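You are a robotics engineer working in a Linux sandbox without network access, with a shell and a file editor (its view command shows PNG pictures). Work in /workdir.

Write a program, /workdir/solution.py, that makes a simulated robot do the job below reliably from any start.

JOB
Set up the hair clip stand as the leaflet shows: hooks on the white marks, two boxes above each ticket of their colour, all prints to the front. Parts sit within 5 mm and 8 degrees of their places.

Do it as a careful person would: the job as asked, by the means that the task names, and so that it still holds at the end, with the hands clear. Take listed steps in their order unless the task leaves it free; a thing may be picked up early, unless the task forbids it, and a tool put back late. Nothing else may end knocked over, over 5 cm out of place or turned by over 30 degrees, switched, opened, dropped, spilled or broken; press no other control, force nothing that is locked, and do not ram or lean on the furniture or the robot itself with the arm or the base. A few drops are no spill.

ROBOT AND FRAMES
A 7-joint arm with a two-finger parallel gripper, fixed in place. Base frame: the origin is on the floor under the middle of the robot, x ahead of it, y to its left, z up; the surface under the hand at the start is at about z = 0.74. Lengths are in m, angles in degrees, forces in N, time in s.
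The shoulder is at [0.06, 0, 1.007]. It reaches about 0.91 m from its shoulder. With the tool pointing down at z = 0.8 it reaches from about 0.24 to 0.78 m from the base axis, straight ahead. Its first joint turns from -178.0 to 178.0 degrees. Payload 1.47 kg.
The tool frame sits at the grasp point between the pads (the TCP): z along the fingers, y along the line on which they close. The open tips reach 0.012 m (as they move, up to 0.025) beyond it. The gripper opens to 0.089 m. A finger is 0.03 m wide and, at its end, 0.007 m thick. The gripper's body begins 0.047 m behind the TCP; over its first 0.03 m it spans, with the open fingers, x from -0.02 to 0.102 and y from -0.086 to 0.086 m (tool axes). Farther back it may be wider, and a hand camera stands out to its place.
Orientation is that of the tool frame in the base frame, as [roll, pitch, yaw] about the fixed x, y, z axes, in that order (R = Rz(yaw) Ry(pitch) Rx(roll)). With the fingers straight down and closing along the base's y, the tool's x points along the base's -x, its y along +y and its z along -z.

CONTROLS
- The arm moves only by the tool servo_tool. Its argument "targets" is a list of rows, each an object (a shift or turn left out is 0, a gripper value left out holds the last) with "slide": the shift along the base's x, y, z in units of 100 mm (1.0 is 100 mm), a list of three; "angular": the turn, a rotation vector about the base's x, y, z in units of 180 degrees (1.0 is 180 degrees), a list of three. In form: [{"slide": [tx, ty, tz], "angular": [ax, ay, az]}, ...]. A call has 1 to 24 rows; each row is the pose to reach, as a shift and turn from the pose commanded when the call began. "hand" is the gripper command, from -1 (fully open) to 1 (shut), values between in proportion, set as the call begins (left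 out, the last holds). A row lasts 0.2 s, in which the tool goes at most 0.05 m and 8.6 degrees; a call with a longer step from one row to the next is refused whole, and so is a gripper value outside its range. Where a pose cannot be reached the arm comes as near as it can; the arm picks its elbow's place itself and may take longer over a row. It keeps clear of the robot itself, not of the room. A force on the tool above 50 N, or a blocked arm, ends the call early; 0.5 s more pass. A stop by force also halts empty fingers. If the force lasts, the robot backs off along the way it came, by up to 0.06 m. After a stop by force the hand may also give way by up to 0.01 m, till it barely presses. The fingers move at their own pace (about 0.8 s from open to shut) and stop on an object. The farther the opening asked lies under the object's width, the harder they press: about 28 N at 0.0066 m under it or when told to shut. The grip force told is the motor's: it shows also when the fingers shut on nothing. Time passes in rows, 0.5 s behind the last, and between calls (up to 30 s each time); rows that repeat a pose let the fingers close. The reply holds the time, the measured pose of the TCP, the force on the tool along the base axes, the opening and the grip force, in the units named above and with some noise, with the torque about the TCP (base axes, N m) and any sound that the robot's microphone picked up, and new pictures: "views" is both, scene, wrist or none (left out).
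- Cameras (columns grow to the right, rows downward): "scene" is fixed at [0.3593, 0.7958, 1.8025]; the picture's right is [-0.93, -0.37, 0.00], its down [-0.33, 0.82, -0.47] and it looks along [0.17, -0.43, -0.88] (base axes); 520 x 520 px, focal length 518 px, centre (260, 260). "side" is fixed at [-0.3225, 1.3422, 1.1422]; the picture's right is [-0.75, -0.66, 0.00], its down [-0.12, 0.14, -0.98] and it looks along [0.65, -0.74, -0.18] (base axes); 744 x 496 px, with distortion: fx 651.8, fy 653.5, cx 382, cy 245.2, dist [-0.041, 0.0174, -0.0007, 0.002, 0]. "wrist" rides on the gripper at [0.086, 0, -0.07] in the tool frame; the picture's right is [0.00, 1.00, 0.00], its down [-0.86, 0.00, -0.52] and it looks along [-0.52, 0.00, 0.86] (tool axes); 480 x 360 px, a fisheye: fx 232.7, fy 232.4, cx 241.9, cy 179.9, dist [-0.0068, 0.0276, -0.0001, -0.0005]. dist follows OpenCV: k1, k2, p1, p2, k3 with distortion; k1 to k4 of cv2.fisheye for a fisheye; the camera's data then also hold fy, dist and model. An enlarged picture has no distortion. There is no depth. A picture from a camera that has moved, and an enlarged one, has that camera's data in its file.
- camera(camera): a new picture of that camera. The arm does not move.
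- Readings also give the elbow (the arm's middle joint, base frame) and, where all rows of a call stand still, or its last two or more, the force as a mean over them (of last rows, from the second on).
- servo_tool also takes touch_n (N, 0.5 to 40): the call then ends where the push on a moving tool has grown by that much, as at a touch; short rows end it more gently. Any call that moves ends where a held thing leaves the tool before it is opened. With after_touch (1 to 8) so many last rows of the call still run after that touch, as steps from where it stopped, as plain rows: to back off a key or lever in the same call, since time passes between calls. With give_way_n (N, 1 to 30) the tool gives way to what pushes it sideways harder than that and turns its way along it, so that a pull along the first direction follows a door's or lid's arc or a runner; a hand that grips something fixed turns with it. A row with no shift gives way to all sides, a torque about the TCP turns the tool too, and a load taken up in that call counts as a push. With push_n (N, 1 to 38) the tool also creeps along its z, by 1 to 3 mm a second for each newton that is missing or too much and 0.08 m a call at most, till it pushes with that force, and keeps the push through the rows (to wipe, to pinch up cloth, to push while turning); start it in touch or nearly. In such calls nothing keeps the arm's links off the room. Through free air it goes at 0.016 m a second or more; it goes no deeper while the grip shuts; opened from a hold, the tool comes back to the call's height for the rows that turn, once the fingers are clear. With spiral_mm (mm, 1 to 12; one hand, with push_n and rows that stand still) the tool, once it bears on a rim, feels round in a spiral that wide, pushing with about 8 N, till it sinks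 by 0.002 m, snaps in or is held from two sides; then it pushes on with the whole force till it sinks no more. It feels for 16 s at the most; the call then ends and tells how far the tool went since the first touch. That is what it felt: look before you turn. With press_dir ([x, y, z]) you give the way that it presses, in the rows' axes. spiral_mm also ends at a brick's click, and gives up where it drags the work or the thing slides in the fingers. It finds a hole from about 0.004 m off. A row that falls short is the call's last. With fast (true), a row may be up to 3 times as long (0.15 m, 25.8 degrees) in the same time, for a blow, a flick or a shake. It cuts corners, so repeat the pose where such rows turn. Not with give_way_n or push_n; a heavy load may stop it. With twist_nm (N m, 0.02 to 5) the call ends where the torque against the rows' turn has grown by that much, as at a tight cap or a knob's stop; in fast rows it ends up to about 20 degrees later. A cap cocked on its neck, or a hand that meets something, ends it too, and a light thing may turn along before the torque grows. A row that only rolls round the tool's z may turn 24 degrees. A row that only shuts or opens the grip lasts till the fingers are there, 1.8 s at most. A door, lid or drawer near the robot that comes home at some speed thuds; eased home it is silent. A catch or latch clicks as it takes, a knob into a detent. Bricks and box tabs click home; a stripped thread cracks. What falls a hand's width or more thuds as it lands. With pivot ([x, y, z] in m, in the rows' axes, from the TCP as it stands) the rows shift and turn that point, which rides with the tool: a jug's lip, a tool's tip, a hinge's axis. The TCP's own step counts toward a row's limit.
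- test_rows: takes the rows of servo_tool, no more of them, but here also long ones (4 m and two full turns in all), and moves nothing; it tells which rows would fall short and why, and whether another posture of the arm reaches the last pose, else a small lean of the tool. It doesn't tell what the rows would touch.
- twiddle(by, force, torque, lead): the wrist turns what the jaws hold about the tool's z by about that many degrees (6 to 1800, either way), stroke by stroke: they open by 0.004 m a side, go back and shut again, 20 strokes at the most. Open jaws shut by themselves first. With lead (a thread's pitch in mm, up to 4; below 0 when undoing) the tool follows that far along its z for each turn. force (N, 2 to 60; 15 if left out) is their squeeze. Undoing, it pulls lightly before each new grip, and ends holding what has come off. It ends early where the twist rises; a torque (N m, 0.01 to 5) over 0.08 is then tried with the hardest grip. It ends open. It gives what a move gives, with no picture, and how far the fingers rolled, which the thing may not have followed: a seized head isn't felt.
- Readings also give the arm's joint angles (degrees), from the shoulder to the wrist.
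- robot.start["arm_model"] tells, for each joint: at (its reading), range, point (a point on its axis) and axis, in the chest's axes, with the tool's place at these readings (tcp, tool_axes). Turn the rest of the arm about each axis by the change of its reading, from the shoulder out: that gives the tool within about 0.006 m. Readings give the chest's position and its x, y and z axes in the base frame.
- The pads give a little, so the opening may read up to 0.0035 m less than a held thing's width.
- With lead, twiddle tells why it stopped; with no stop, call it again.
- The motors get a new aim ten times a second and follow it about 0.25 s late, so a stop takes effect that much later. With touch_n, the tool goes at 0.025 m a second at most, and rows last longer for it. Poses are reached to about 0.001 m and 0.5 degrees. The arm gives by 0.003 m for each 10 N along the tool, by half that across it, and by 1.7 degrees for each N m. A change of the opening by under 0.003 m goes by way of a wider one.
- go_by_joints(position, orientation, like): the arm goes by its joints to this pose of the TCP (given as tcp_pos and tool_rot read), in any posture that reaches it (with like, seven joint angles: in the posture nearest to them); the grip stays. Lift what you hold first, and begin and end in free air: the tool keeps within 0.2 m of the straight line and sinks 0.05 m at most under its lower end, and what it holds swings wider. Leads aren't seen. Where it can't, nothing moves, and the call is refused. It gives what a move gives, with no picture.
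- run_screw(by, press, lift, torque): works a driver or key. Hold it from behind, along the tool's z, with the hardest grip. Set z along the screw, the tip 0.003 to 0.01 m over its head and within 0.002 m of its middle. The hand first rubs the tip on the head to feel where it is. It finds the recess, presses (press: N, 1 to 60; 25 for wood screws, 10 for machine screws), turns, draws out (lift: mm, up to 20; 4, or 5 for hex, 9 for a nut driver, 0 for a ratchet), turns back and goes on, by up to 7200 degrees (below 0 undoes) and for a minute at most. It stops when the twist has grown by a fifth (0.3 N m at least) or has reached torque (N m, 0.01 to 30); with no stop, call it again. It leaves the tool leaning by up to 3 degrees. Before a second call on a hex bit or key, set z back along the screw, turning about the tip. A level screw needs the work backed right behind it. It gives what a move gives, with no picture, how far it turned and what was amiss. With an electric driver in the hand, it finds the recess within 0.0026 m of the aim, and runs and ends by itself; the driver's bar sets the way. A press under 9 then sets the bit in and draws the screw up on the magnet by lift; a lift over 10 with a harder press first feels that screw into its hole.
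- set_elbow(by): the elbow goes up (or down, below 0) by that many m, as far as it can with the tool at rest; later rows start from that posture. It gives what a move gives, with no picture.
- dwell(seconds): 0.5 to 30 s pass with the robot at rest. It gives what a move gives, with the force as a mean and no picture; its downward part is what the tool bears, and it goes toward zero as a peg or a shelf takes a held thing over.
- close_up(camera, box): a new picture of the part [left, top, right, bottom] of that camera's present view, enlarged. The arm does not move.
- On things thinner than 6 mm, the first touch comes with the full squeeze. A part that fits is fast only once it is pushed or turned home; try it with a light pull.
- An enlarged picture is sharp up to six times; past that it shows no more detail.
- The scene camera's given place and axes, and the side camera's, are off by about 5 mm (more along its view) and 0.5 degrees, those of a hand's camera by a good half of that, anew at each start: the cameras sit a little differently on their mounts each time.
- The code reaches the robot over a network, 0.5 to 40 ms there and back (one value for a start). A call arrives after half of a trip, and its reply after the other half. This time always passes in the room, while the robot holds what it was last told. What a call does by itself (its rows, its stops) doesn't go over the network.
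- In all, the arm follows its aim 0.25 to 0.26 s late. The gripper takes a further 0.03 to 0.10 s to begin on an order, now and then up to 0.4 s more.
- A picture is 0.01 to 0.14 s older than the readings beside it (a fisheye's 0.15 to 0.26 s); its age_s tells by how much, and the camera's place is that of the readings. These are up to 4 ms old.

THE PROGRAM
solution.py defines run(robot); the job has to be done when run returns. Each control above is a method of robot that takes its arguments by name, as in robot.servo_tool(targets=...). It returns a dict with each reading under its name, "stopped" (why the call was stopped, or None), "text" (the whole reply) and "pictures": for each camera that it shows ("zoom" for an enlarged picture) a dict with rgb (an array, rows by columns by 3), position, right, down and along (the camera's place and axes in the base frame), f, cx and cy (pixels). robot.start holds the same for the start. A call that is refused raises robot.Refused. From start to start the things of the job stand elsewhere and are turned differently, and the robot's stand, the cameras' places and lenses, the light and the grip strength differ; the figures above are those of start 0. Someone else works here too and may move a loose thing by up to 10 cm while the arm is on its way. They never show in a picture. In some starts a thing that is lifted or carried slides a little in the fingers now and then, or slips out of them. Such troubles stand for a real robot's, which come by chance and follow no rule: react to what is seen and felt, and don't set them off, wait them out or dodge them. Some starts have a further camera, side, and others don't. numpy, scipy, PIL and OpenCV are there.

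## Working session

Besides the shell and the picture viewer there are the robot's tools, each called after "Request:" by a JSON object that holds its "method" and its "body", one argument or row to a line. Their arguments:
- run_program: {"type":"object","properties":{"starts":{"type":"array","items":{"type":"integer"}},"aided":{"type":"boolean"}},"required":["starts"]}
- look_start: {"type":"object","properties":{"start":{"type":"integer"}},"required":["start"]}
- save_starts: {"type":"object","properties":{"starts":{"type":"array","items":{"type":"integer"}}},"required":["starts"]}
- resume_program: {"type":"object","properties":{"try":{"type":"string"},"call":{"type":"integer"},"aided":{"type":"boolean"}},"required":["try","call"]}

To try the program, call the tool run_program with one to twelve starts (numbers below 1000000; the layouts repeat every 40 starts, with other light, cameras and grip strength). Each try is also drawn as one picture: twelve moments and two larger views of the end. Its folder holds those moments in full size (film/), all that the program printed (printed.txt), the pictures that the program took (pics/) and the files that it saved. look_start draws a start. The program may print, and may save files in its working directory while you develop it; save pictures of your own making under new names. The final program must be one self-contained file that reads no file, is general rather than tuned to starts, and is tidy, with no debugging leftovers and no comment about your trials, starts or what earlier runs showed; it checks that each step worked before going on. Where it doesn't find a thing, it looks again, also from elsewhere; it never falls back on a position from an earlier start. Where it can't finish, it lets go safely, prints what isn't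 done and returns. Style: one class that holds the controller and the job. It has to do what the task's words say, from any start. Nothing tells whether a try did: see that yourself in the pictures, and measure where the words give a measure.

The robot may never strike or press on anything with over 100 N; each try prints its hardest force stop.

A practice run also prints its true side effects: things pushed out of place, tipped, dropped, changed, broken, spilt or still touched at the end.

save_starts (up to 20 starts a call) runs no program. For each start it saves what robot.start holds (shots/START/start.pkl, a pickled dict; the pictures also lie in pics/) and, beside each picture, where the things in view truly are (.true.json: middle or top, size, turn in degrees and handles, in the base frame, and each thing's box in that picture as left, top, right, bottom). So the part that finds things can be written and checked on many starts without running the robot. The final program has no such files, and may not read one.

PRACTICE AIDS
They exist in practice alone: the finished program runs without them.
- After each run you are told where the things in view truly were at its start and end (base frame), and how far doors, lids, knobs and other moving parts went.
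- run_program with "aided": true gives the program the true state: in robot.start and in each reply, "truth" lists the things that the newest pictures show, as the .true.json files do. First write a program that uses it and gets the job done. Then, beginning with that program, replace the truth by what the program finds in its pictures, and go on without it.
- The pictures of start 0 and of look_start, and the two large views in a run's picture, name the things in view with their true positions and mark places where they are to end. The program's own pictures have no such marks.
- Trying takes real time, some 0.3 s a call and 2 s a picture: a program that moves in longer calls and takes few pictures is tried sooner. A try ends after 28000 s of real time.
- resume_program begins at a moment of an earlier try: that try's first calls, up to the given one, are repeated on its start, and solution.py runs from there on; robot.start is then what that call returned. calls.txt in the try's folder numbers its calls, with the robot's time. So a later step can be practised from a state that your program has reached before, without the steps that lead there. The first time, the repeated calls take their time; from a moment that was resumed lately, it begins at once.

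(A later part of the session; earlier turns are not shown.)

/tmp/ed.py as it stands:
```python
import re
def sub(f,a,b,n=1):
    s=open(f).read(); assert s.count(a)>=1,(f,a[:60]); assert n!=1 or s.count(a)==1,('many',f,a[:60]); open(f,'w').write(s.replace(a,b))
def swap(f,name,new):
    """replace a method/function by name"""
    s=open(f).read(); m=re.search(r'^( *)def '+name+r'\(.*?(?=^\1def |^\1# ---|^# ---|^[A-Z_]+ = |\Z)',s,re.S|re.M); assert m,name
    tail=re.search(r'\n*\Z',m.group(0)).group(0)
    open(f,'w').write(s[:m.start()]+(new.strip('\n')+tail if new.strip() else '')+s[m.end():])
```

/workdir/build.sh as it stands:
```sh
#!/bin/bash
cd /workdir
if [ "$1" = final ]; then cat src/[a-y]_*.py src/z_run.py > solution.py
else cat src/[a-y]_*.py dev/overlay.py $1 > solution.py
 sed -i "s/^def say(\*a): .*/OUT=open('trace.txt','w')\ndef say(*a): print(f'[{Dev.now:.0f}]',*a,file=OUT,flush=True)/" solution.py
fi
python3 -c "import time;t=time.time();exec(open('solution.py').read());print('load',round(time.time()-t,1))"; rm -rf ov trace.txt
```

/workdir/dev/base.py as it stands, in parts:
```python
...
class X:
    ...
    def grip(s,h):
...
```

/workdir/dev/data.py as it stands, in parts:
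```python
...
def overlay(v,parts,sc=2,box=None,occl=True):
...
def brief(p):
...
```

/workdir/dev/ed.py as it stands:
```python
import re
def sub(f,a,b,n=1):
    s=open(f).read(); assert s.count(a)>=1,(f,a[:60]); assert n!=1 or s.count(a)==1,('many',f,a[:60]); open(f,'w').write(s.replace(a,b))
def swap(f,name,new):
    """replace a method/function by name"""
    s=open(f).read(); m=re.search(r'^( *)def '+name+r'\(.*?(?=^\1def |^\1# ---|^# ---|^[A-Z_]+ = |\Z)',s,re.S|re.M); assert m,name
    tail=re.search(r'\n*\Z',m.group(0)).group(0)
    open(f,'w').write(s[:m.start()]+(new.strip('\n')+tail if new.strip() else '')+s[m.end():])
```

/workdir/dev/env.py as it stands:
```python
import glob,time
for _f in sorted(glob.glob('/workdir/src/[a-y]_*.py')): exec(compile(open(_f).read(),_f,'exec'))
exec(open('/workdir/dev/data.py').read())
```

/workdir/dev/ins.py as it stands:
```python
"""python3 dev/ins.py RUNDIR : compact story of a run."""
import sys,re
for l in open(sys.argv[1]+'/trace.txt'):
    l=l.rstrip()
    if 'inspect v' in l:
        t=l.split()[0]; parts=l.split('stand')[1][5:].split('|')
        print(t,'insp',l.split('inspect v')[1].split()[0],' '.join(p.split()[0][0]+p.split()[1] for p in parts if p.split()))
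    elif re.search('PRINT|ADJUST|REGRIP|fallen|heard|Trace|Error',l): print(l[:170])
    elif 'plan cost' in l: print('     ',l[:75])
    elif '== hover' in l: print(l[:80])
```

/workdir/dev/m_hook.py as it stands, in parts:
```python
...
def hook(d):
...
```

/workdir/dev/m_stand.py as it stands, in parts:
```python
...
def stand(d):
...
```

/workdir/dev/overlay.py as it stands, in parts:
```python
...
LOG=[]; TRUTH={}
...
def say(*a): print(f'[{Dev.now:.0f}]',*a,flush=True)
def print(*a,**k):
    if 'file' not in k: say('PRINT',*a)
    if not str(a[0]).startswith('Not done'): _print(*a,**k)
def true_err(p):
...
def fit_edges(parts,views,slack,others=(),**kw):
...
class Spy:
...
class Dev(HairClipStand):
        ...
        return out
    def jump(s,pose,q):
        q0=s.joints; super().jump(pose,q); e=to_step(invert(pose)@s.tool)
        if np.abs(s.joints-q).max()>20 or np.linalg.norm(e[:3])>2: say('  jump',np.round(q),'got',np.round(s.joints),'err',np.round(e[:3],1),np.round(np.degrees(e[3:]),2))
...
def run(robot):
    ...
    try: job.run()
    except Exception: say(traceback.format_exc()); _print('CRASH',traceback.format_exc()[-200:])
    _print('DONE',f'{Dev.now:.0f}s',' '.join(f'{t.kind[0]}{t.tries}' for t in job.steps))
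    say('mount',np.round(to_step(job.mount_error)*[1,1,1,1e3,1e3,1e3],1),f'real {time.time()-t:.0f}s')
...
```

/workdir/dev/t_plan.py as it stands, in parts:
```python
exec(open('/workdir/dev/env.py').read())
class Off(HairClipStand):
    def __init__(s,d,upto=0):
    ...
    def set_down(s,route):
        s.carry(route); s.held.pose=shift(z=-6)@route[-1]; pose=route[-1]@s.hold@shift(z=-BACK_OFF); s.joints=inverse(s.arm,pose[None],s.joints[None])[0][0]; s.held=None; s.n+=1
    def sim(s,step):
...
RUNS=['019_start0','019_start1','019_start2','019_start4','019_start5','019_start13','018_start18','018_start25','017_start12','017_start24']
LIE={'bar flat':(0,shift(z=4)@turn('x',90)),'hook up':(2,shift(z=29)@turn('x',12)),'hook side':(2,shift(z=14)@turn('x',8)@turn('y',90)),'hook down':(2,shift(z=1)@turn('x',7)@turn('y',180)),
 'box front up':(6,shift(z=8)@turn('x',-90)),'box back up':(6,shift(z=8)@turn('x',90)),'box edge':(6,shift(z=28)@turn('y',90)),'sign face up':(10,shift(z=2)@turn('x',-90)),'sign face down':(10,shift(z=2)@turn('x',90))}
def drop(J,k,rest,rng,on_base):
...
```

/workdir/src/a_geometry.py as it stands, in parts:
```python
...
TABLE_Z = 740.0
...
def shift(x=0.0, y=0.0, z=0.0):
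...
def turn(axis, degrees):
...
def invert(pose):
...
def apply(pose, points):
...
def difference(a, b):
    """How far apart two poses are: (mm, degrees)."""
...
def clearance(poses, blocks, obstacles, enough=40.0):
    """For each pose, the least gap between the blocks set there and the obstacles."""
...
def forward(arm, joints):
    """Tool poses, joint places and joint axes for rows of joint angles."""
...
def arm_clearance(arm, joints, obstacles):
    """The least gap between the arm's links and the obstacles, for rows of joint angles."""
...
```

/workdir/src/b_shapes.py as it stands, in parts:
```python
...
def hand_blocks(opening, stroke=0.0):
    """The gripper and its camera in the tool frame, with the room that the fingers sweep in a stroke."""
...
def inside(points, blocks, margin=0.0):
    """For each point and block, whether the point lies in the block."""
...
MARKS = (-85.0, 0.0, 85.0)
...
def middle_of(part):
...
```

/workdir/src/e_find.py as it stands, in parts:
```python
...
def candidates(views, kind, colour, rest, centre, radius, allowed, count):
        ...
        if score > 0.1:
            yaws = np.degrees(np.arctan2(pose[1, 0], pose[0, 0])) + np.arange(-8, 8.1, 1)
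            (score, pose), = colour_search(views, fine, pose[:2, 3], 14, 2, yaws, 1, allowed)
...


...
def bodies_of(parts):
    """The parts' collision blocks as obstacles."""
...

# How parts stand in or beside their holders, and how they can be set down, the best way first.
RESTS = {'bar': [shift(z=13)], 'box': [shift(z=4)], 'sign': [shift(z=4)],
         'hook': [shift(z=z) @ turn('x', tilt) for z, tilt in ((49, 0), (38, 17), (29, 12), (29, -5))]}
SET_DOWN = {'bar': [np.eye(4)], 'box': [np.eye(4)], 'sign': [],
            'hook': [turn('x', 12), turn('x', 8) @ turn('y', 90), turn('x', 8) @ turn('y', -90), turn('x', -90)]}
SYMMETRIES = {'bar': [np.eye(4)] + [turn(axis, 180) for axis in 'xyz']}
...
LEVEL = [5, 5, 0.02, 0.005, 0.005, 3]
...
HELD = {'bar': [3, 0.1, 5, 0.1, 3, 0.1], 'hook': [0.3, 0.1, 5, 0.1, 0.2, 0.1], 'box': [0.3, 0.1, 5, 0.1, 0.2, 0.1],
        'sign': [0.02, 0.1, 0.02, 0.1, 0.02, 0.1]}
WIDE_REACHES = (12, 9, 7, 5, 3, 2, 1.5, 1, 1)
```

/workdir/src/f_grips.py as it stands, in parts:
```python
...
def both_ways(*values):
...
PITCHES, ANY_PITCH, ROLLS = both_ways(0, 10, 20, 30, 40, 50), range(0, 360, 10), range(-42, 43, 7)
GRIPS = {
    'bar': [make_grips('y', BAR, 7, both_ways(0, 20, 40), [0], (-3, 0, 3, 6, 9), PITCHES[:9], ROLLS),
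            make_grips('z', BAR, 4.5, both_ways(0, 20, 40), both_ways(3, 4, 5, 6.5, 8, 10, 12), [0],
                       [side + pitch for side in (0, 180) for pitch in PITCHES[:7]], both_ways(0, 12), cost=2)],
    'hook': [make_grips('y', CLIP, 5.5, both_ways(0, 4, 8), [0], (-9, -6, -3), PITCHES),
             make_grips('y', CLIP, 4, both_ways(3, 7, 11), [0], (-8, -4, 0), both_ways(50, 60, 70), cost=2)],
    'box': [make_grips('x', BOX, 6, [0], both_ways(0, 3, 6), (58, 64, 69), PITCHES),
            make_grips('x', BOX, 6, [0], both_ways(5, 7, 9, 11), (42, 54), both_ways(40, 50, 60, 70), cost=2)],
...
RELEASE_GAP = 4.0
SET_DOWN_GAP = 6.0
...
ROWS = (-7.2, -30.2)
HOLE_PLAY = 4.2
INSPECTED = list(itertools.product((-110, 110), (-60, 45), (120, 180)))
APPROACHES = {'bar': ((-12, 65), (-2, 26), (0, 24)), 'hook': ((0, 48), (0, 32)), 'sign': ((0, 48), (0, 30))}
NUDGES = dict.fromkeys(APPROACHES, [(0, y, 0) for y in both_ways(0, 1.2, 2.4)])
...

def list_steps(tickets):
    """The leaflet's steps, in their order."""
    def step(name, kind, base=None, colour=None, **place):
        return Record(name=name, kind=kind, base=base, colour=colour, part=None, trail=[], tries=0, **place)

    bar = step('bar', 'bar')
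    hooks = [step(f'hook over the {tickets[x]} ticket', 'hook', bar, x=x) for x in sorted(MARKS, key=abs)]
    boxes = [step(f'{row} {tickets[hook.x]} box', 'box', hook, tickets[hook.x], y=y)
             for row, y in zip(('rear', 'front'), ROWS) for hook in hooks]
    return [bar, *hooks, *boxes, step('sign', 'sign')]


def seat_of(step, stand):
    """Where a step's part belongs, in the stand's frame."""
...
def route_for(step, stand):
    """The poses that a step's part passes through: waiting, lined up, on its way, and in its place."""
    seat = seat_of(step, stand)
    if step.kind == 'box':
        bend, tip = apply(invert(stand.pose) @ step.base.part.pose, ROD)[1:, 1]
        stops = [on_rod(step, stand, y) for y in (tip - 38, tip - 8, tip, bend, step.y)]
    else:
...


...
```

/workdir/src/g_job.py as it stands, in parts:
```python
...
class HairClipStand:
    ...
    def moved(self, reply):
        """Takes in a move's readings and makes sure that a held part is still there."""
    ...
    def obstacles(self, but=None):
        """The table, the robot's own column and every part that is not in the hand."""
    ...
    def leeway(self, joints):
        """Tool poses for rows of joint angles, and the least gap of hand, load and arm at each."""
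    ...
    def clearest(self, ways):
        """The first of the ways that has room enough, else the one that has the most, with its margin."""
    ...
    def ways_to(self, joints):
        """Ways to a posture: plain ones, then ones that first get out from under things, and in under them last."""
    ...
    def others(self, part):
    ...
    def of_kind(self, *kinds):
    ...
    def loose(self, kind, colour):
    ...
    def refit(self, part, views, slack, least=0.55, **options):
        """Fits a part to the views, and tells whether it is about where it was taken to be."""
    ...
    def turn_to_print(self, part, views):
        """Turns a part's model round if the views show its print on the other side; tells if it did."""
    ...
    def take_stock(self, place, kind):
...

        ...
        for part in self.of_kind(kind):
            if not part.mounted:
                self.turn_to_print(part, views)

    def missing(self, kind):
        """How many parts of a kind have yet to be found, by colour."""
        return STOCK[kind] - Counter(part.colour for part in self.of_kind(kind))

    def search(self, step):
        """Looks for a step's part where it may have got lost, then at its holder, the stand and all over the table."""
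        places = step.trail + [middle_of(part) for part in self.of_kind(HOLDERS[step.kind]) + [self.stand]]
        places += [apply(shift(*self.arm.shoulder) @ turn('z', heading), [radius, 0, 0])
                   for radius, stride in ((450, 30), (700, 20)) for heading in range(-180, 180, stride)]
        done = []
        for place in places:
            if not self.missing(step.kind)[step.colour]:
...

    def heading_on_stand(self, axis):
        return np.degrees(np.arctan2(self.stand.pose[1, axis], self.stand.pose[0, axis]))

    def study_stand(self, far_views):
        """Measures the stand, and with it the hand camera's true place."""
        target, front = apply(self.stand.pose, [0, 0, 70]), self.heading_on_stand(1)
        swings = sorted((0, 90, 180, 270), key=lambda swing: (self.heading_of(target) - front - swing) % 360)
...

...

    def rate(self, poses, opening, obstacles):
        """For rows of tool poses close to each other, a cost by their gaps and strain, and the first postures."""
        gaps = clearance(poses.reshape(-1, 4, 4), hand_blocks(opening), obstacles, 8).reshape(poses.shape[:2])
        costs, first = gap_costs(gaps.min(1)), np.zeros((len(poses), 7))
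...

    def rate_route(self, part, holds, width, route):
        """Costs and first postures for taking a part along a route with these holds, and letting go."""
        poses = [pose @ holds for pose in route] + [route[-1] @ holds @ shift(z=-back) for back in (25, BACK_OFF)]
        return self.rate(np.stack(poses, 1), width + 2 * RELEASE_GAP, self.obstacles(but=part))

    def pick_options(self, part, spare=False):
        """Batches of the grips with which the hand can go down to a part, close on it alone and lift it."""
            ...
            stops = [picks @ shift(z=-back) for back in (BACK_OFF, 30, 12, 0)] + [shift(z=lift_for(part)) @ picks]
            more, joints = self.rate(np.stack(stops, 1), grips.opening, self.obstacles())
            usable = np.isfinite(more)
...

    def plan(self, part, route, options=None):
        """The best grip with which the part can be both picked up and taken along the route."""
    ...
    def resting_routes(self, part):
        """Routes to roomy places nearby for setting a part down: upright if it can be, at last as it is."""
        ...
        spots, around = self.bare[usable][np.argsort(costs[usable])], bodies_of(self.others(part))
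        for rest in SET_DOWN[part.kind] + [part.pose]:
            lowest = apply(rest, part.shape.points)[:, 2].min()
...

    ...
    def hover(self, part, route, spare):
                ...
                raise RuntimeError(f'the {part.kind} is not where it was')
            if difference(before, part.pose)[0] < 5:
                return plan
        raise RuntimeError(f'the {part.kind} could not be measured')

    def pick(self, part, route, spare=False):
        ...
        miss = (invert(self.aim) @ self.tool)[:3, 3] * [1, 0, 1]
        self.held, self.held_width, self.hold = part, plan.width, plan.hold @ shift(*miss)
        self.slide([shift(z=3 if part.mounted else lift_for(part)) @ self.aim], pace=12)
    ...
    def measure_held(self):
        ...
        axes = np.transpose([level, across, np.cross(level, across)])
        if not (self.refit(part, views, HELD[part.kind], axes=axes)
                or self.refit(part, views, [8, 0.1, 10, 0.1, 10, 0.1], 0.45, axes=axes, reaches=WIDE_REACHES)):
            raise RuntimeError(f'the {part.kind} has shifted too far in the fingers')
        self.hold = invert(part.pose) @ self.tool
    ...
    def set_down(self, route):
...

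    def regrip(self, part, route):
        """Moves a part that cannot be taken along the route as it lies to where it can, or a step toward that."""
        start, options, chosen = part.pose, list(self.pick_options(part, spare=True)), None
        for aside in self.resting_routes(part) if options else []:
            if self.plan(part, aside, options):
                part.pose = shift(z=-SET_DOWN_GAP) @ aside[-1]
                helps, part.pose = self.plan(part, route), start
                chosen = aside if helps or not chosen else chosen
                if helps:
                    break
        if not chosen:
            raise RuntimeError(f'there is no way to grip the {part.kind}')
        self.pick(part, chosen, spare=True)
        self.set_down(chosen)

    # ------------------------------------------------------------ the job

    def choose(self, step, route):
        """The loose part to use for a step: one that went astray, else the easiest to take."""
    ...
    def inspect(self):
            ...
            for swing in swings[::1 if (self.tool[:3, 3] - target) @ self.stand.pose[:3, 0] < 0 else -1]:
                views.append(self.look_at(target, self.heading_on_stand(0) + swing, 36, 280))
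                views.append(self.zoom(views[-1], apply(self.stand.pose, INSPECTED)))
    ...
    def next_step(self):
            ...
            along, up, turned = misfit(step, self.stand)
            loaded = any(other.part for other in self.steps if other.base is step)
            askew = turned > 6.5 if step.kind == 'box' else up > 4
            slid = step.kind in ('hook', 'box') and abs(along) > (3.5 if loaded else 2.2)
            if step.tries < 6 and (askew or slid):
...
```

```bash
cd /workdir && cat > /tmp/e.py <<'E'
exec(open('/workdir/dev/ed.py').read())
J='src/g_job.py'
swap(J,'jump','''
    def jump(self, pose, joints, splits=3):
        """Goes to a pose in free air by the joints, which also ends closest to it; if refused, in shorter moves."""
        try:
            reply = self.robot.go_by_joints(
                position=list(pose[:3, 3] / 1000), like=list(joints),
                orientation=list(Rotation.from_matrix(pose[:3, :3]).as_euler('xyz', degrees=True)))
        except self.robot.Refused as refusal:
            if not splits:
                raise RuntimeError(f'a move was refused: {refusal}') from refusal
            halfway = (self.joints + joints) / 2
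            self.jump(forward(self.arm, halfway[None])[0][0], halfway, splits - 1)
            return self.jump(pose, joints, splits - 1)
        self.aim = pose
        if self.moved(reply) or difference(self.tool, pose)[0] > 6:
            self.aim = self.tool
            raise RuntimeError('a move through free air was stopped')
''')
sub('dev/overlay.py',"def jump(s,pose,q):\n        q0=s.joints; super().jump(pose,q);","def jump(s,pose,q,splits=3):\n        if splits<3: say('  split jump',np.round(s.joints),np.round(q))\n        q0=s.joints; super().jump(pose,q,splits);")
sub(J,'def rate(self, poses, opening, obstacles):','def rate(self, poses, hand, obstacles):')
sub(J,"hand_blocks(opening), obstacles, 8)","hand, obstacles, 8)")
sub(J,"        return self.rate(np.stack(poses, 1), width + 2 * RELEASE_GAP, self.obstacles(but=part))",
"        hand = hand_blocks(width + 2 * RELEASE_GAP, 2 * RELEASE_GAP)\n        return self.rate(np.stack(poses, 1), hand, self.obstacles(but=part))")
sub(J,"self.rate(np.stack(stops, 1), grips.opening, self.obstacles())","self.rate(np.stack(stops, 1), hand_blocks(grips.opening), self.obstacles())")
sub(J,'''        if not (self.refit(part, views, HELD[part.kind], axes=axes)
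                or self.refit(part, views, [8, 0.1, 10, 0.1, 10, 0.1], 0.45, axes=axes, reaches=WIDE_REACHES)):
            raise''','''        fits = []
        for drop, part.pose in [(drop, shift(z=-drop) @ part.pose) for drop in DROPS[part.kind]]:
            fit_edges([part], views, HELD[part.kind], self.others(part), axes=axes)
            fits.append((part.support - drop / 200, part.pose))
            if part.support > 0.72:
                break
        merit, part.pose = max(fits, key=lambda fit: fit[0])
        if merit < 0.5 and not self.refit(part, views, SLIPPED[part.kind], 0.45, axes=axes, reaches=WIDE_REACHES):
            raise''')
sub('src/e_find.py',"WIDE_REACHES =","""SLIPPED = dict.fromkeys(HELD, [8, 0.1, 10, 0.1, 10, 0.1]) | {'sign': [0.5, 0.1, 10, 0.1, 10, 0.1]}
DROPS = {'bar': (0, 5, 10), 'hook': (0, 5, 10), 'box': (0, 5, 10, 15, 20, 25), 'sign': (0,)}
WIDE_REACHES =""")
sub(J,"for rest in SET_DOWN[part.kind] + [part.pose]:","for rest in SET_DOWN[part.kind] + [part.lay if part is self.held else part.pose]:")
sub(J,"        self.held, self.held_width, self.hold = part,","        part.lay = part.pose\n        self.held, self.held_width, self.hold = part,")
sub(J,'''            if not part.mounted:
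                self.turn_to_print(part, views)
''','''            if not part.mounted:
                self.stand_in_carton(part, views)
                self.turn_to_print(part, views)

    def stand_in_carton(self, part, views):
        """Sets a box that seems to stand in the carton level on its floor, where the views agree with that."""
        for carton in self.of_kind('carton') if part.kind == 'box' else []:
            before, place = part.pose, invert(carton.pose) @ part.pose
            if place[2, 2] > 0.99 and inside(place[None, :3, 3], carton.shape.blocks, 6).any():
                support, _ = edge_support(part, views, self.parts)
                part.pose = shift(*before[:2, 3], TABLE_Z) @ turn('z', yaw_of(before)) @ RESTS['box'][0]
                if not self.refit(part, views, LEVEL, max(0.5, support - 0.12)):
                    part.pose = before
''')
sub(J,'''            if difference(before, part.pose)[0] < 5:
                return plan''','''            if difference(before, part.pose)[0] < 5 and (part.mounted or not self.turn_to_print(part, views)):
                return plan''')
sub(J,'''            loaded = any(other.part for other in self.steps if other.base is step)
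''','''            hemmed = any(other.part for other in self.steps if step in (other.base, other.behind))
''')
sub(J,"(3.5 if loaded else 2.2)","(3.5 if hemmed else 2.2)")
sub(J,'''    def heading_on_stand(self, axis):
        return np.degrees(np.arctan2(self.stand.pose[1, axis], self.stand.pose[0, axis]))

''','')
sub(J,"self.heading_on_stand(1)","yaw_of(self.stand.pose) + 90",2)
sub(J,"self.heading_on_stand(0)","yaw_of(self.stand.pose)")
sub('src/e_find.py',"np.degrees(np.arctan2(pose[1, 0], pose[0, 0]))","yaw_of(pose)")
G='src/f_grips.py'
swap(G,'list_steps','''
def list_steps(tickets):
    """The leaflet's steps, in their order; each knows the step that carries its part, and the one behind it."""
    def step(name, kind, base=None, behind=None, colour=None, **place):
        return Record(name=name, kind=kind, base=base, behind=behind, colour=colour, part=None, trail=[], tries=0,
                      **place)

    bar = step('bar', 'bar')
    hooks = [step(f'hook over the {tickets[x]} ticket', 'hook', bar, x=x) for x in sorted(MARKS, key=abs)]
    rear = [step(f'rear {tickets[hook.x]} box', 'box', hook, None, tickets[hook.x], y=ROWS[0]) for hook in hooks]
    front = [step(f'front {box.colour} box', 'box', box.base, box, box.colour, y=ROWS[1]) for box in rear]
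    return [bar, *hooks, *rear, *front, step('sign', 'sign')]
''')
sub(G,"""    if step.kind == 'box':
        bend, tip""","""    if step.kind == 'box':
        seat = shift(y=-SETTLING) @ seat
        bend, tip""")
sub(G,"(tip - 38, tip - 8, tip, bend, step.y)","(tip - 38, tip - 8, tip, bend, seat[1, 3])")
sub(G,"HOLE_PLAY = 4.2\n","HOLE_PLAY = 4.2\nSETTLING = 1.0  # how far a box slides down its rod as it is let go\n")
sub(G,"both_ways(0, 3, 6), (58, 64, 69), PITCHES)","both_ways(0, 3, 6), (50, 58, 64, 69), PITCHES)")
E
python3 /tmp/e.py && sed -n 1,94p src/a_geometry.py
```

```text
"""Sets up the hair clip stand: bar, hooks, two rows of boxes, header sign.

Lengths are in mm and angles in degrees; a pose is a 4 x 4 matrix in the base frame.
Parts are found by their colours in views from above, measured by fitting their edges in
the hand camera's pictures, and looked at again before each grasp and after each release.
"""
import itertools
from collections import Counter
from types import SimpleNamespace as Record

import cv2
import numpy as np
from scipy.spatial.transform import Rotation

TABLE_Z = 740.0


# ---------------------------------------------------------------- geometry

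def shift(x=0.0, y=0.0, z=0.0):
    pose = np.eye(4)
    pose[:3, 3] = x, y, z
    return pose


def turn(axis, degrees):
    pose = np.eye(4)
    pose[:3, :3] = Rotation.from_euler(axis, degrees, degrees=True).as_matrix()
    return pose


def from_step(step):
    """The pose for a shift (mm) and a rotation vector (radians)."""
    pose = shift(*step[:3])
    pose[:3, :3] = Rotation.from_rotvec(step[3:]).as_matrix()
    return pose


def to_step(pose):
    return np.r_[pose[:3, 3], Rotation.from_matrix(pose[:3, :3]).as_rotvec()]


def invert(pose):
    return np.linalg.inv(pose)


def apply(pose, points):
    return np.asarray(points, float) @ pose[:3, :3].T + pose[:3, 3]


def unit(vectors):
    return vectors / np.maximum(np.linalg.norm(vectors, axis=-1, keepdims=True), 1e-9)


def difference(a, b):
    """How far apart two poses are: (mm, degrees)."""
    step = to_step(invert(a) @ b)
    return np.linalg.norm(step[:3]), np.degrees(np.linalg.norm(step[3:]))


def blend(a, b, share):
    return a @ from_step(share * to_step(invert(a) @ b))


def block(x0, x1, y0, y1, z0, z1):
    """A cuboid as its low and its high corner."""
    return np.sort(np.array([[x0, y0, z0], [x1, y1, z1]], float), axis=0)


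def solids(pose, blocks):
    """Cuboids set at a pose, as the poses of their middles and their half sizes."""
    blocks = np.asarray(blocks)
    middles = np.tile(np.eye(4), (len(blocks), 1, 1))
    middles[:, :3, 3] = blocks.mean(1)
    return pose[..., None, :, :] @ middles, (blocks[:, 1] - blocks[:, 0]) / 2


def distance_to(points, obstacles):
    """Distances of points (..., 3) to each obstacle (..., obstacles)."""
    poses, halves = obstacles
    local = (points @ np.concatenate(poses[:, :3, :3], axis=1)).reshape(points.shape[:-1] + (-1, 3))
    local -= np.einsum('oji,oj->oi', poses[:, :3, :3], poses[:, :3, 3])
    return np.linalg.norm(np.maximum(np.abs(local) - halves, 0), axis=-1)


def clearance(poses, blocks, obstacles, enough=40.0):
    """For each pose, the least gap between the blocks set there and the obstacles."""
    middles, halves = solids(np.asarray(poses), blocks)
    near = distance_to(middles[..., :3, 3], obstacles) - np.linalg.norm(halves, axis=1)[:, None] < enough
    which, own, other = np.nonzero(near)
    a, b, half_a, half_b = middles[which, own], obstacles[0][other], halves[own], obstacles[1][other]
    rot = a[:, :3, :3].transpose(0, 2, 1) @ b[:, :3, :3]
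    off = np.einsum('nji,nj->ni', a[:, :3, :3], b[:, :3, 3] - a[:, :3, 3])
    size = np.abs(rot)
```

```bash
cd /workdir && python3 - <<'E'
exec(open('/workdir/dev/ed.py').read())
sub('src/a_geometry.py','def blend(','''def yaw_of(pose):
    return np.degrees(np.arctan2(pose[1, 0], pose[0, 0]))


def blend(''')
E
cat > /tmp/c.py <<'E'
exec(open('/workdir/dev/t_plan.py').read())
for d in RUNS[int(sys.argv[1])::2]:
    out=[]
    for k in range(11):
        J=Off(d,k)
        try: r=J.sim(J.steps[k])
        except Exception as e: r='EXC '+repr(e)
        out.append(r.replace('ok ','').rsplit(' ',2)[0])
    print(d[4:],' '.join(out),flush=True)
E
(python3 /tmp/c.py 0 & python3 /tmp/c.py 1; wait)
```

```text
start1 [3.6] [3.7] [3.7] [4.8] [1.0] [3.1] [2.8] [1.1] [3.2] [3.1] [0.4]
start0 [3.0] [3.8] [4.0] [3.8] [1.3] [3.4] [3.5] [2.0] [3.2] [3.5] [0.4]
start4 [11.3] [4.8] [4.8] [5.7] [1.0] [3.2] [3.4] [2.5] [3.2] [3.7] [0.4]
start2 [0.8] [4.8] [4.8] [4.8] [1.7] [4.5] [3.7] [2.1] [4.6] [4.1] [0.4]
start13 [3.2] [5.0] [5.0] [5.0] [1.0] [3.1] [3.5] [3.8] [3.9] [3.4] [0.4]
start5 [9.3] [4.5] [4.8] [4.8] [1.0] [2.8] [3.5] [2.0] [3.2] [3.5] [0.4]
start25 [1.3] [4.8] [4.8] [4.8] [1.0] [2.8] [3.9] [1.1] [3.2] [1.0, 3.6] [1.6]
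start24 [2.6] [4.8] [4.8] [6.3] [1.3] [2.8] [2.8] [1.7] [3.2] [3.2] [0.4]
start18 [23.4, 1.1] [4.8] [4.8] [4.8] [1.0] [5.7] [3.5] [1.4] [5.7] [3.1] [0.4]
start12 [1.3] [4.8] [4.8] [4.8] [1.3] [2.8] [3.1] [3.3] [2.9] [3.4] [0.4]
```

```bash
cd /workdir && cat > /tmp/a.py <<'E'
exec(open('/workdir/dev/t_plan.py').read())
J=Off('018_start25',9); st=J.steps[9]; route=route_for(st,J.stand); part=J.loose('box',st.colour)[0]; print(brief(part),[brief(p) for p in J.parts if p.kind in('stand','sign','leaflet')])
for g in GRIPS['box']:
    c,_=J.rate_route(part,g.holds,g.width,route)
    print(len(c),np.isfinite(c).sum())
    for i in np.argsort(c+g.costs)[:6]: print(round(c[i],1),round(g.costs[i],1),g.holds[i][:3,3],g.holds[i][:3,2],g.holds[i][:3,0])
for b in J.pick_options(part):
    for i in np.argsort(b.costs)[:3]: h=b.grips.holds[b.chosen[i]]; print('pick',len(b.chosen),round(b.costs[i],1),h[:3,3],h[:3,2],h[:3,0])
E
python3 /tmp/a.py
```

```text
box/orange [721.8 131.2 794.9] [  0.4  -0.1 -47. ] s=0.00/0 ['stand [567.4 305.4 850. ] [ 0.1  0.1 83. ] s=0.00/0', 'leaflet [340.  714.5 742.5] [  0.   -0.  -54.9] s=0.00/0', 'sign [782.5 -43.2 774.6] [   0.2    0.  -118.5] s=0.00/0']
440 6
1.7 1.8 [ 0.   -3.12 80.36] [-0.   -0.17 -0.98] [ 0.    0.98 -0.17]
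1.7 1.8 [ 0.   -3.12 80.36] [-0.   -0.17 -0.98] [-0.   -0.98  0.17]
0.9 2.7 [ 0.   -3.12 85.36] [-0.   -0.17 -0.98] [ 0.    0.98 -0.17]
0.9 2.7 [ 0.   -3.12 85.36] [-0.   -0.17 -0.98] [-0.   -0.98  0.17]
3.2 2.9 [ 0.   -0.12 85.36] [-0.   -0.17 -0.98] [ 0.    0.98 -0.17]
3.2 2.9 [ 0.   -0.12 85.36] [-0.   -0.17 -0.98] [-0.   -0.98  0.17]
256 0
inf 3.4 [ 0.   15.68 54.73] [-0.   -0.64 -0.77] [-0.   -0.77  0.64]
inf 3.4 [ 0.   15.68 54.73] [-0.   -0.64 -0.77] [ 0.    0.77 -0.64]
inf 2.7 [-0.   -5.68 54.73] [ 0.    0.64 -0.77] [-0.   -0.77 -0.64]
inf 2.7 [-0.   -5.68 54.73] [ 0.    0.64 -0.77] [0.   0.77 0.64]
inf 2.8 [-0.   -7.73 52.68] [ 0.    0.77 -0.64] [-0.   -0.64 -0.77]
inf 2.8 [-0.   -7.73 52.68] [ 0.    0.77 -0.64] [0.   0.64 0.77]
pick 97 1.0 [-0.   -0.   66.61] [ 0.  0. -1.] [-0. -1. -0.]
pick 97 1.0 [-0.   -0.   66.61] [ 0.  0. -1.] [0. 1. 0.]
pick 97 1.1 [-0.   -6.   66.61] [ 0.  0. -1.] [0. 1. 0.]
pick 103 2.5 [-0.   -5.88 80.36] [ 0.    0.17 -0.98] [-0.   -0.98 -0.17]
pick 103 2.5 [-0.   -5.88 80.36] [ 0.    0.17 -0.98] [0.   0.98 0.17]
pick 103 2.5 [-0.   -2.68 79.61] [ 0.    0.34 -0.94] [0.   0.94 0.34]
pick 32 4.8 [-0.   -3.68 66.73] [ 0.    0.64 -0.77] [0.   0.77 0.64]
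pick 32 4.8 [-0.   -3.68 66.73] [ 0.    0.64 -0.77] [-0.   -0.77 -0.64]
pick 32 4.8 [-0.   -1.68 66.73] [ 0.    0.64 -0.77] [0.   0.77 0.64]
pick 20 4.1 [-0.   -8.88 85.36] [ 0.    0.17 -0.98] [0.   0.98 0.17]
pick 20 4.1 [-0.   -8.88 85.36] [ 0.    0.17 -0.98] [-0.   -0.98 -0.17]
pick 20 4.2 [-0.   -8.68 84.61] [ 0.    0.34 -0.94] [-0.   -0.94 -0.34]
```

```bash
cd /workdir && sed -i 's/both_ways(0, 3, 6), (50, 58, 64, 69), PITCHES)/both_ways(0, 3, 6, 9, 12), (50, 58, 64, 69), PITCHES)/' src/f_grips.py && sed -i 's/for k in range(11)/for k in range(4,10)/' /tmp/c.py && (python3 /tmp/c.py 0 & python3 /tmp/c.py 1; wait)
cat > /tmp/b.py <<'E'
exec(open('/workdir/dev/t_plan.py').read())
par=int(sys.argv[1])
for name in sys.argv[2:]:
    k,rest=LIE[name.rstrip('+')]
    for i,d in enumerate(RUNS):
        if i%2!=par: continue
        rng=np.random.default_rng(i); J=Off(d,k+(i//2%3-1)*(name[0]=='h')); st=drop(J,k+(i//2%3-1)*(name[0]=='h'),rest,rng,name[-1]=='+'); print(name,d[4:],J.sim(st),flush=True)
E
(python3 /tmp/b.py 0 'hook side' 'hook down' & python3 /tmp/b.py 1 'hook side' 'hook down'; wait) | sort
```

```text
start1 [1.0] [3.1] [2.8] [1.1] [3.2] [2.9]
start0 [1.3] [3.4] [3.5] [1.9] [3.2] [3.5]
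start4 [1.0] [3.2] [3.4] [2.4] [3.2] [3.7]
start13 [1.0] [3.1] [3.5] [3.3] [3.9] [3.2]
start2 [1.7] [4.5] [3.7] [1.9] [4.6] [4.1]
start5 [1.0] [2.8] [3.5] [1.9] [3.2] [3.5]
start25 [1.0] [2.8] [3.4] [1.1] [3.2] [1.0, 3.1]
start24 [1.3] [2.8] [2.8] [1.5] [3.2] [3.2]
start18 [1.0] [5.7] [3.5] [1.4] [5.7] [3.1]
start12 [1.3] [2.8] [3.1] [2.8] [2.9] [3.3]
hook down start0 FAIL no grip [8.3, 6.5, 6.5] m1.14 59s
hook down start1 ok [14.7, 6.5, 18.6, 3.5] m1.08 40s
hook down start12 ok [18.0, 10.5] m1.02 4s
hook down start13 ok [16.6, 6.2, 9.0, 3.5] m1.14 61s
hook down start18 FAIL no grip [3.8, 15.6, 9.1] m1.12 19s
hook down start2 ok [18.6, 7.5] m1.10 4s
hook down start24 ok [18.9, 13.7, 3.5] m1.03 28s
hook down start25 ok [13.8, 20.7, 3.5] m1.14 17s
hook down start4 FAIL there is no way to grip the hook [] m9.00 0s
hook down start5 ok [13.1, 10.2] m1.05 5s
hook side start0 FAIL no grip [6.5, 6.2, 6.2] m1.03 83s
hook side start1 FAIL no clear way [] m0.07 14s
hook side start12 FAIL no grip [10.2, 6.2, 6.2] m0.89 80s
hook side start13 ok [9.4, 3.7] m1.14 5s
hook side start18 ok [7.2, 25.0, 3.7] m0.64 9s
hook side start2 ok [7.1, 3.5] m1.01 2s
hook side start24 ok [9.0, 4.3] m1.01 3s
hook side start25 ok [8.1, 11.4, 3.5] m1.09 14s
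hook side start4 FAIL there is no way to grip the hook [] m9.00 0s
hook side start5 ok [9.4] m1.14 0s
```

```bash
cd /workdir && cat > /tmp/a.py <<'E'
exec(open('/workdir/dev/t_plan.py').read())
i=int(sys.argv[1]); name=sys.argv[2]; k,rest=LIE[name]; k+=i//2%3-1
rng=np.random.default_rng(i); J=Off(RUNS[i],k); st=drop(J,k,rest,rng,False); route=route_for(st,J.stand); part=[p for p in J.parts if p.astray][0]
print(brief(part),'r',np.linalg.norm((middle_of(part)-J.arm.shoulder)[:2]).round(),'gap',[(o.kind,clearance([part.pose],part.shape.body,bodies_of([o]),120)[0].round()) for o in J.others(part) if clearance([part.pose],part.shape.body,bodies_of([o]),120)[0]<120])
opts=list(J.pick_options(part,True))
for b in opts:
    j=np.argsort(b.costs)[0]; h=b.grips.holds[b.chosen[j]]; print('pick w',b.grips.width,len(b.chosen),round(b.costs[j],1),h[:3,3],h[:3,2],h[:3,0])
n=0
for a in J.resting_routes(part):
    n+=1
    if n>48: break
    p=J.plan(part,a,opts)
    if n%4==0 or p: print(n,a[-1][:3,3],round(yaw_of(a[-1])),p and (round(p.cost,1),p.width,p.hold[:3,3],p.hold[:3,2]))
E
python3 /tmp/a.py 0 'hook side'; python3 /tmp/a.py 3 'hook side'
```

```text
hook [652.1 134.  748.4] [ 90.   82.  104.8] s=0.00/0 r 607.0 gap [('stand', np.int64(12))]
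pick w 15.6 2 9.8 [-19.68   0.    -3.47] [0.98 0.   0.17] [-0.17  0.    0.98]
pick w 15.6 8 6.3 [-24.68   0.    -3.47] [0.98 0.   0.17] [-0.17  0.    0.98]
pick w 15.6 11 6.9 [-28.68   0.    -3.47] [0.98 0.   0.17] [-0.17  0.    0.98]
pick w 15.6 30 7.1 [-32.68   0.   -19.47] [0.98 0.   0.17] [-0.17  0.    0.98]
pick w 3.5 4 11.5 [-21.52 -29.21 -20.08] [1. 0. 0.] [-0.    0.99 -0.13]
pick w 15.6 6 10.9 [-32.68   0.   -29.47] [0.98 0.   0.17] [-0.17  0.    0.98]
4 [674.37  44.37 775.59] 135 None
8 [725.63  95.63 775.59] -45 None
12 [604.37  44.37 775.59] 135 None
16 [655.63  95.63 775.59] -45 None
20 [534.37  44.37 775.59] 135 None
24 [585.63  95.63 775.59] -45 None
28 [674.37 -25.63 775.59] 135 None
32 [725.63  25.63 775.59] -45 None
36 [464.37  44.37 775.59] 135 None
40 [515.63  95.63 775.59] -45 None
44 [604.37 -25.63 775.59] 135 None
48 [655.63  25.63 775.59] -45 None
hook [492.8  55.2 748.4] [90.  82.  -5.6] s=0.00/0 r 436.0 gap [('stand', np.int64(22)), ('carton', np.int64(7)), ('box', np.int64(63)), ('box', np.int64(12)), ('box', np.int64(29)), ('box', np.int64(86)), ('box', np.int64(27)), ('box', np.int64(49))]
4 [674.37 114.37 775.59] 135 None
8 [725.63 165.63 775.59] -45 None
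12 [ 674.37 -165.63  775.59] 135 None
16 [ 725.63 -114.37  775.59] -45 None
20 [674.37  44.37 775.59] 135 None
24 [725.63  95.63 775.59] -45 None
28 [674.37 -95.63 775.59] 135 None
32 [725.63 -44.37 775.59] -45 None
36 [674.37 -25.63 775.59] 135 None
40 [725.63  25.63 775.59] -45 None
44 [ 630.   -176.25  775.59] 180 None
48 [324.37 375.63 775.59] 45 None
```

```bash
cd /workdir && cat > /tmp/e.py <<'E'
exec(open('/workdir/dev/ed.py').read())
J='src/g_job.py'
swap(J,'regrip','''
    def regrip(self, part, route):
        """Moves a part that cannot be taken along the route as it lies to where it can, or else is easiest to grip."""
        start, options, choices = part.pose, list(self.pick_options(part, spare=True)), []
        asides = (aside for aside in self.resting_routes(part) if options and self.plan(part, aside, options))
        for aside in itertools.islice(asides, 16):
            part.pose = shift(z=-SET_DOWN_GAP) @ aside[-1]
            further = list(self.pick_options(part))
            helps, part.pose = bool(further and self.plan(part, route, further)), start
            choices.append((np.inf if helps else sum(len(batch.chosen) for batch in further), aside))
            if helps:
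                break
        if not choices:
            raise RuntimeError(f'there is no way to grip the {part.kind}')
        _, aside = max(choices, key=lambda choice: choice[0])
        self.pick(part, aside, spare=True)
        self.set_down(aside)
''')
sub('src/e_find.py',"""[turn('x', 12), turn('x', 8) @ turn('y', 90), turn('x', 8) @ turn('y', -90), turn('x', -90)]}""","""[turn('x', 10) @ turn('y', roll) for roll in (0, 25, -25, 90, -90, 115, -115)] + [turn('x', -90)]}""")
sub('src/e_find.py',"and how they can be set down, the best way first.","and how they can be set down, the best way first;\n# a hook that is let go 25 degrees off a face tips onto it.")
E
python3 /tmp/e.py; python3 - <<'E'
exec(open('/workdir/dev/ed.py').read())
sub('/workdir/dev/t_plan.py',"s.held.pose=shift(z=-6)@route[-1];","s.held.pose=settle(s.held,route[-1]);")
sub('/workdir/dev/t_plan.py',"class Off(","""def settle(p,pose):
    if p.kind=='hook':
        for r in (25,-25,115,-115):
            q=pose@turn('y',(0 if abs(r)<90 else 90*np.sign(r))-r)
            if np.allclose(pose[2,:3],(turn('x',10)@turn('y',r))[2,:3],atol=0.01): pose=shift(*apply(pose,p.shape.middle)-apply(q,p.shape.middle))@q; break
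    return shift(z=TABLE_Z-apply(pose,p.shape.points)[:,2].min())@pose
class Off(""")
E
(python3 /tmp/b.py 0 'hook side' 'hook down' & python3 /tmp/b.py 1 'hook side' 'hook down'; wait) | sort
```

```text
hook down start0 ok [16.3, 6.9, 3.5] m0.67 21s
hook down start1 ok [9.8, 7.5, 3.5] m1.14 17s
hook down start12 ok [18.0, 9.7] m1.02 5s
hook down start13 ok [16.6, 9.2, 4.2] m1.09 19s
hook down start18 ok [14.6, 8.1, 3.5] m1.14 8s
hook down start2 ok [18.6, 6.7] m1.04 7s
hook down start24 ok [15.4, 6.9, 3.5] m1.02 13s
hook down start25 ok [14.1, 7.7, 3.5] m1.05 10s
hook down start4 FAIL there is no way to grip the hook [] m9.00 0s
hook down start5 ok [13.1, 8.7] m1.05 9s
hook side start0 ok [13.8, 4.6] m1.14 5s
hook side start1 FAIL no clear way [] m0.07 2s
hook side start12 ok [10.2, 3.5] m1.09 3s
hook side start13 ok [8.8, 3.7] m1.14 5s
hook side start18 ok [7.9, 8.7, 3.5] m1.05 13s
hook side start2 ok [7.3, 3.5] m1.01 3s
hook side start24 ok [9.2, 4.6] m1.01 3s
hook side start25 ok [7.3, 9.9, 3.7] m1.04 7s
hook side start4 FAIL there is no way to grip the hook [] m9.00 0s
hook side start5 ok [9.4] m1.14 0s
```

```bash
cd /workdir && cat > /tmp/a.py <<'E'
exec(open('/workdir/dev/t_plan.py').read())
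i=1; name='hook side'; k,rest=LIE[name]; k+=i//2%3-1
rng=np.random.default_rng(i); J=Off(RUNS[i],k); st=drop(J,k,rest,rng,False); route=route_for(st,J.stand); part=[p for p in J.parts if p.astray][0]
print(brief(part),'r',np.linalg.norm((middle_of(part)-J.arm.shoulder)[:2]).round(),'gap',[(o.kind,clearance([part.pose],part.shape.body,bodies_of([o]),120)[0].round()) for o in J.others(part) if clearance([part.pose],part.shape.body,bodies_of([o]),120)[0]<120])
def go(q):
    w,m=J.clearest(J.ways_to(q)); print(np.round(w),m)
    for a,b in zip(w,w[1:]):
        qs=np.linspace(a,b,12); P,g=J.leeway(qs); print(g.round(),arm_clearance(J.arm,qs,J.obstacles()).round(), P[-1][:3,3],P[-1][:3,2])
    J.joints=q
J.go=go
print(J.sim(st))
E
python3 /tmp/a.py | head -30
```

```text
hook [770.2 101.7 748.4] [ 90.   82.  -72.1] s=0.00/0 r 717.0 gap [('stand', np.int64(84)), ('carton', np.int64(111)), ('box', np.int64(116))]
[[  74.   12.    0.   62.   -0.  105. -106.]
 [  74.   12.    0.   62.   -0.  105. -106.]
 [  22.   68.  -40.   41.   29.   77.  161.]] 0.06600742701800731
[40. 40. 40. 40. 40. 40. 40. 40. 40. 40. 40. 40.] [137. 137. 137. 137. 137. 137. 137. 137. 137. 137. 137. 137.] [ 196.2  481.9 1200. ] [ 0.  0. -1.]
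[40. 40. 40. 40. 40. 40. 40.  6. 12. 40. 29.  4.] [137. 130. 121. 112. 104.  99.  96.  97.  75.  79.  83.  44.] [773.73  74.21 842.12] [ 0.04 -0.13 -0.99]
[[  22.   70.  -40.   42.   31.   74.  160.]
 [  21.   67.  -40.   35.   29.   82.  162.]
 [  38.   18.  -40.   60.    4.  104.  163.]
 [ -26.   15.    0.  139.   53.   80. -147.]
 [ -26.   15.    0.  139.   53.   80. -147.]] -0.09003328411992484
[4. 4. 4. 5. 5. 5. 5. 5. 5. 4. 4. 4.] [38. 39. 40. 41. 42. 44. 45. 47. 49. 51. 53. 56.] [773.73  74.21 872.12] [ 0.04 -0.13 -0.99]
[ 4.  1. 38. 40. 40. 40. 40. 40. 40. 40. 40. 40.] [ 56.  74.  98. 114. 111. 110. 110. 112. 115. 120. 125. 131.] [ 574.8    53.56 1200.  ] [ 0.04 -0.13 -0.99]
[40. 40. 40. 40. 40. 40. 40. 36. 37. 32. 38. 40.] [131. 132. 132. 133. 133. 116. 102. 105.  74.  47.  38.  52.] [383.48  45.88 835.86] [-0.07  0.91 -0.42]
[40. 40. 40. 40. 40. 40. 40. 40. 40. 40. 40. 40.] [52. 52. 52. 52. 52. 52. 52. 52. 52. 52. 52. 52.] [383.48  45.88 835.86] [-0.07  0.91 -0.42]
[[ -33.   24.    0.  132.   47.   81. -150.]
 [ -34.   10.    0.  133.   45.   91. -140.]
 [  11.  -12.    0.  139.    2.   62.  100.]
 [  11.   -5.    0.  144.    2.   51.   99.]] 1.1428571428571428
[39. 40. 40. 40. 40. 40. 40. 40. 40. 40. 40. 40.] [45. 46. 49. 52. 55. 60. 64. 69. 75. 81. 87. 90.] [387.88  -8.49 900.  ] [-0.07  0.91 -0.42]
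[40. 40. 40. 40. 40. 40. 40. 40. 40. 40. 40. 40.] [ 90.  90.  89.  92.  96. 101. 102. 102. 101. 100.  99.  98.] [395.85  70.   900.  ] [-0.17  0.   -0.98]
[40. 40. 40. 40. 40. 40. 40. 40. 40. 40. 40. 40.] [98. 96. 95. 93. 91. 90. 88. 86. 85. 83. 82. 80.] [395.85  70.   841.99] [-0.17  0.   -0.98]
[[ 11.  -7.   0. 146.   2.  51.  99.]
 [ 16.  23.   0.  63.  -0.  93. -83.]] 1.1428571428571428
[40. 40. 40. 40. 40. 40. 40. 40. 40. 40. 40. 40.] [ 75.  96. 118. 125. 126. 135. 141. 137. 134. 131. 127. 125.] [ 616.02  157.47 1107.5 ] [ 0. -0. -1.]
[[ 16.  23.   0.  63.  -0.  93. -83.]
 [ 16.  21.   0.  88.  -0.  71. -83.]] 1.256212556994653
[40. 40. 40. 40. 40. 40. 40. 40. 40. 40. 36. 24.] [125. 125. 125. 125. 126. 126. 126. 126. 127. 127. 127. 127.] [616.02 157.47 977.5 ] [ 0. -0. -1.]
ok [14.7, 3.5] m9.00 3s
```

```bash
cd /workdir && for d in runs/0{12,13,14,15,16,17,18,19,20}_start*; do f=$d/trace.txt; [ -f $f ] || f=$d/printed.txt; echo "$d grips $(grep -c '  grip ' $f) $(grep -h 'slipped out' $f | cut -c1-40 | tr '\n' ';')"; done 2>/dev/null
```

```text
runs/012_start12 grips 4 
runs/012_start20 grips 6 
runs/013_start13 grips 3 
runs/013_start15 grips 3 
runs/014_start12 grips 7 
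runs/014_start20 grips 8 
runs/015_start10 grips 22 
runs/015_start24 grips 19 
runs/016_start12 grips 0 
runs/017_start12 grips 4 [200] PRINT the hook slipped out of the ;
runs/017_start2 grips 15 
runs/017_start24 grips 24 
runs/017_start4 grips 10 
runs/018_start0 grips 1 
runs/018_start1 grips 1 
runs/018_start13 grips 1 
runs/018_start18 grips 0 
runs/018_start2 grips 1 
runs/018_start25 grips 1 [93] PRINT the bar slipped out of the fi;
runs/018_start4 grips 1 
runs/018_start5 grips 1 
runs/019_start0 grips 11 
runs/019_start1 grips 10 
runs/019_start13 grips 11 
runs/019_start2 grips 13 
runs/019_start4 grips 13 
runs/019_start5 grips 11 
runs/020_start1 grips 12 
runs/020_start12 grips 14 
runs/020_start25 grips 14 [96] PRINT the bar slipped out of the fi;[168] PRINT the bar slipped out of the f;
runs/020_start5 grips 18 [456] PRINT the box slipped out of the f;[563] PRINT the box slipped out of the f;
```

```bash
cd /workdir && cat > dev/x_drop.py <<'E'

# ---- practice only: let parts fall on purpose, to try the recovery
class Dropper(Dev):
    KINDS={'bar':0.5,'hook':0.8,'box':0.6,'sign':0.6}
    def mount(s,step):
        if not hasattr(s,'rng'): s.rng=np.random.default_rng(int(abs(s.robot.start['tcp_pos'][1])*1e4+abs(s.stand.pose[0,3]))+SEED)
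        s.when=s.rng.choice([0,0,0,1]) if step.tries==1 and s.rng.random()<s.KINDS[step.kind] else None
        s.stage=None
        super().mount(step)
    def bring(s,step):
        s.stage=0
        try: super().bring(step)
        finally: s.stage=None
    def travel(s,pose,q):
        if getattr(s,'stage',None) is not None and s.held:
            if s.stage==s.when:
                s.margins=[]; way,_=s.clearest(s.ways_to(q)); way=np.array(way)
                t=np.r_[0,np.cumsum(np.abs(np.diff(way,axis=0)).max(1)+1e-3)]; u=s.rng.uniform(0,t[-1])
                at=np.array([np.interp(u,t,c) for c in way.T])
                for w in list(way[1:][t[1:]<u])+[at]: s.jump(forward(s.arm,w[None])[0][0],w)
                say('DROP',s.held.kind,'stage',s.stage,f'{u/t[-1]:.2f}','at',np.round(apply(invert(s.stand.pose),middle_of(s.held))))
                s.when=None
                s.robot.servo_tool(targets=[{}]*4,hand=float(np.clip(1-(s.held_width+16)/44.5,-1,1)))
                s.moved(s.robot.servo_tool(targets=[{}],hand=1.0))
            s.stage+=1
        super().travel(pose,q)
    def next_step(s):
        for st in s.steps:
            if not st.part and (st.tries>=3 or (st.base and st.base.tries>=6 and not st.base.part)) and st.tries<6:
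                say('GAVE UP',st.name); st.tries=6
        steps=s.steps; s.steps=[st for st in steps if st.part or st.tries<6]
        try: return super().next_step()
        finally: s.steps=steps
SEED=0
_run=run
def run(robot):
    global Dev
    Dropper.now=0; D=Dev
    t=time.time(); job=Dev.job=Dropper(Spy(robot))
    try: job.run()
    except Exception: say(traceback.format_exc()); _print('CRASH',traceback.format_exc()[-200:])
    finish(job,t)
E
python3 - <<'E'
exec(open('/workdir/dev/ed.py').read())
O='/workdir/dev/overlay.py'
sub(O,"    _print('DONE'","    finish(job,t)\ndef finish(job,t):\n    _print('DONE'")
sub(O,"    if not str(a[0]).startswith('Not done'): _print(*a,**k)","    if 'file' in k or LOUD and not str(a[0]).startswith('Not done'): _print(*a,**k)")
sub(O,"LOG=[];","LOUD=True; LOG=[];")
s=open('/workdir/dev/x_drop.py').read().replace("SEED=0\n_run=run\n","SEED=0; LOUD=False\n").replace("    global Dev\n    Dropper.now=0; D=Dev\n","")
open('/workdir/dev/x_drop.py','w').write(s)
sub('/workdir/dev/ins.py',"'PRINT|","'DROP|GAVE|split|PRINT|")
E
./build.sh dev/x_drop.py
```

```text
(no output)
```

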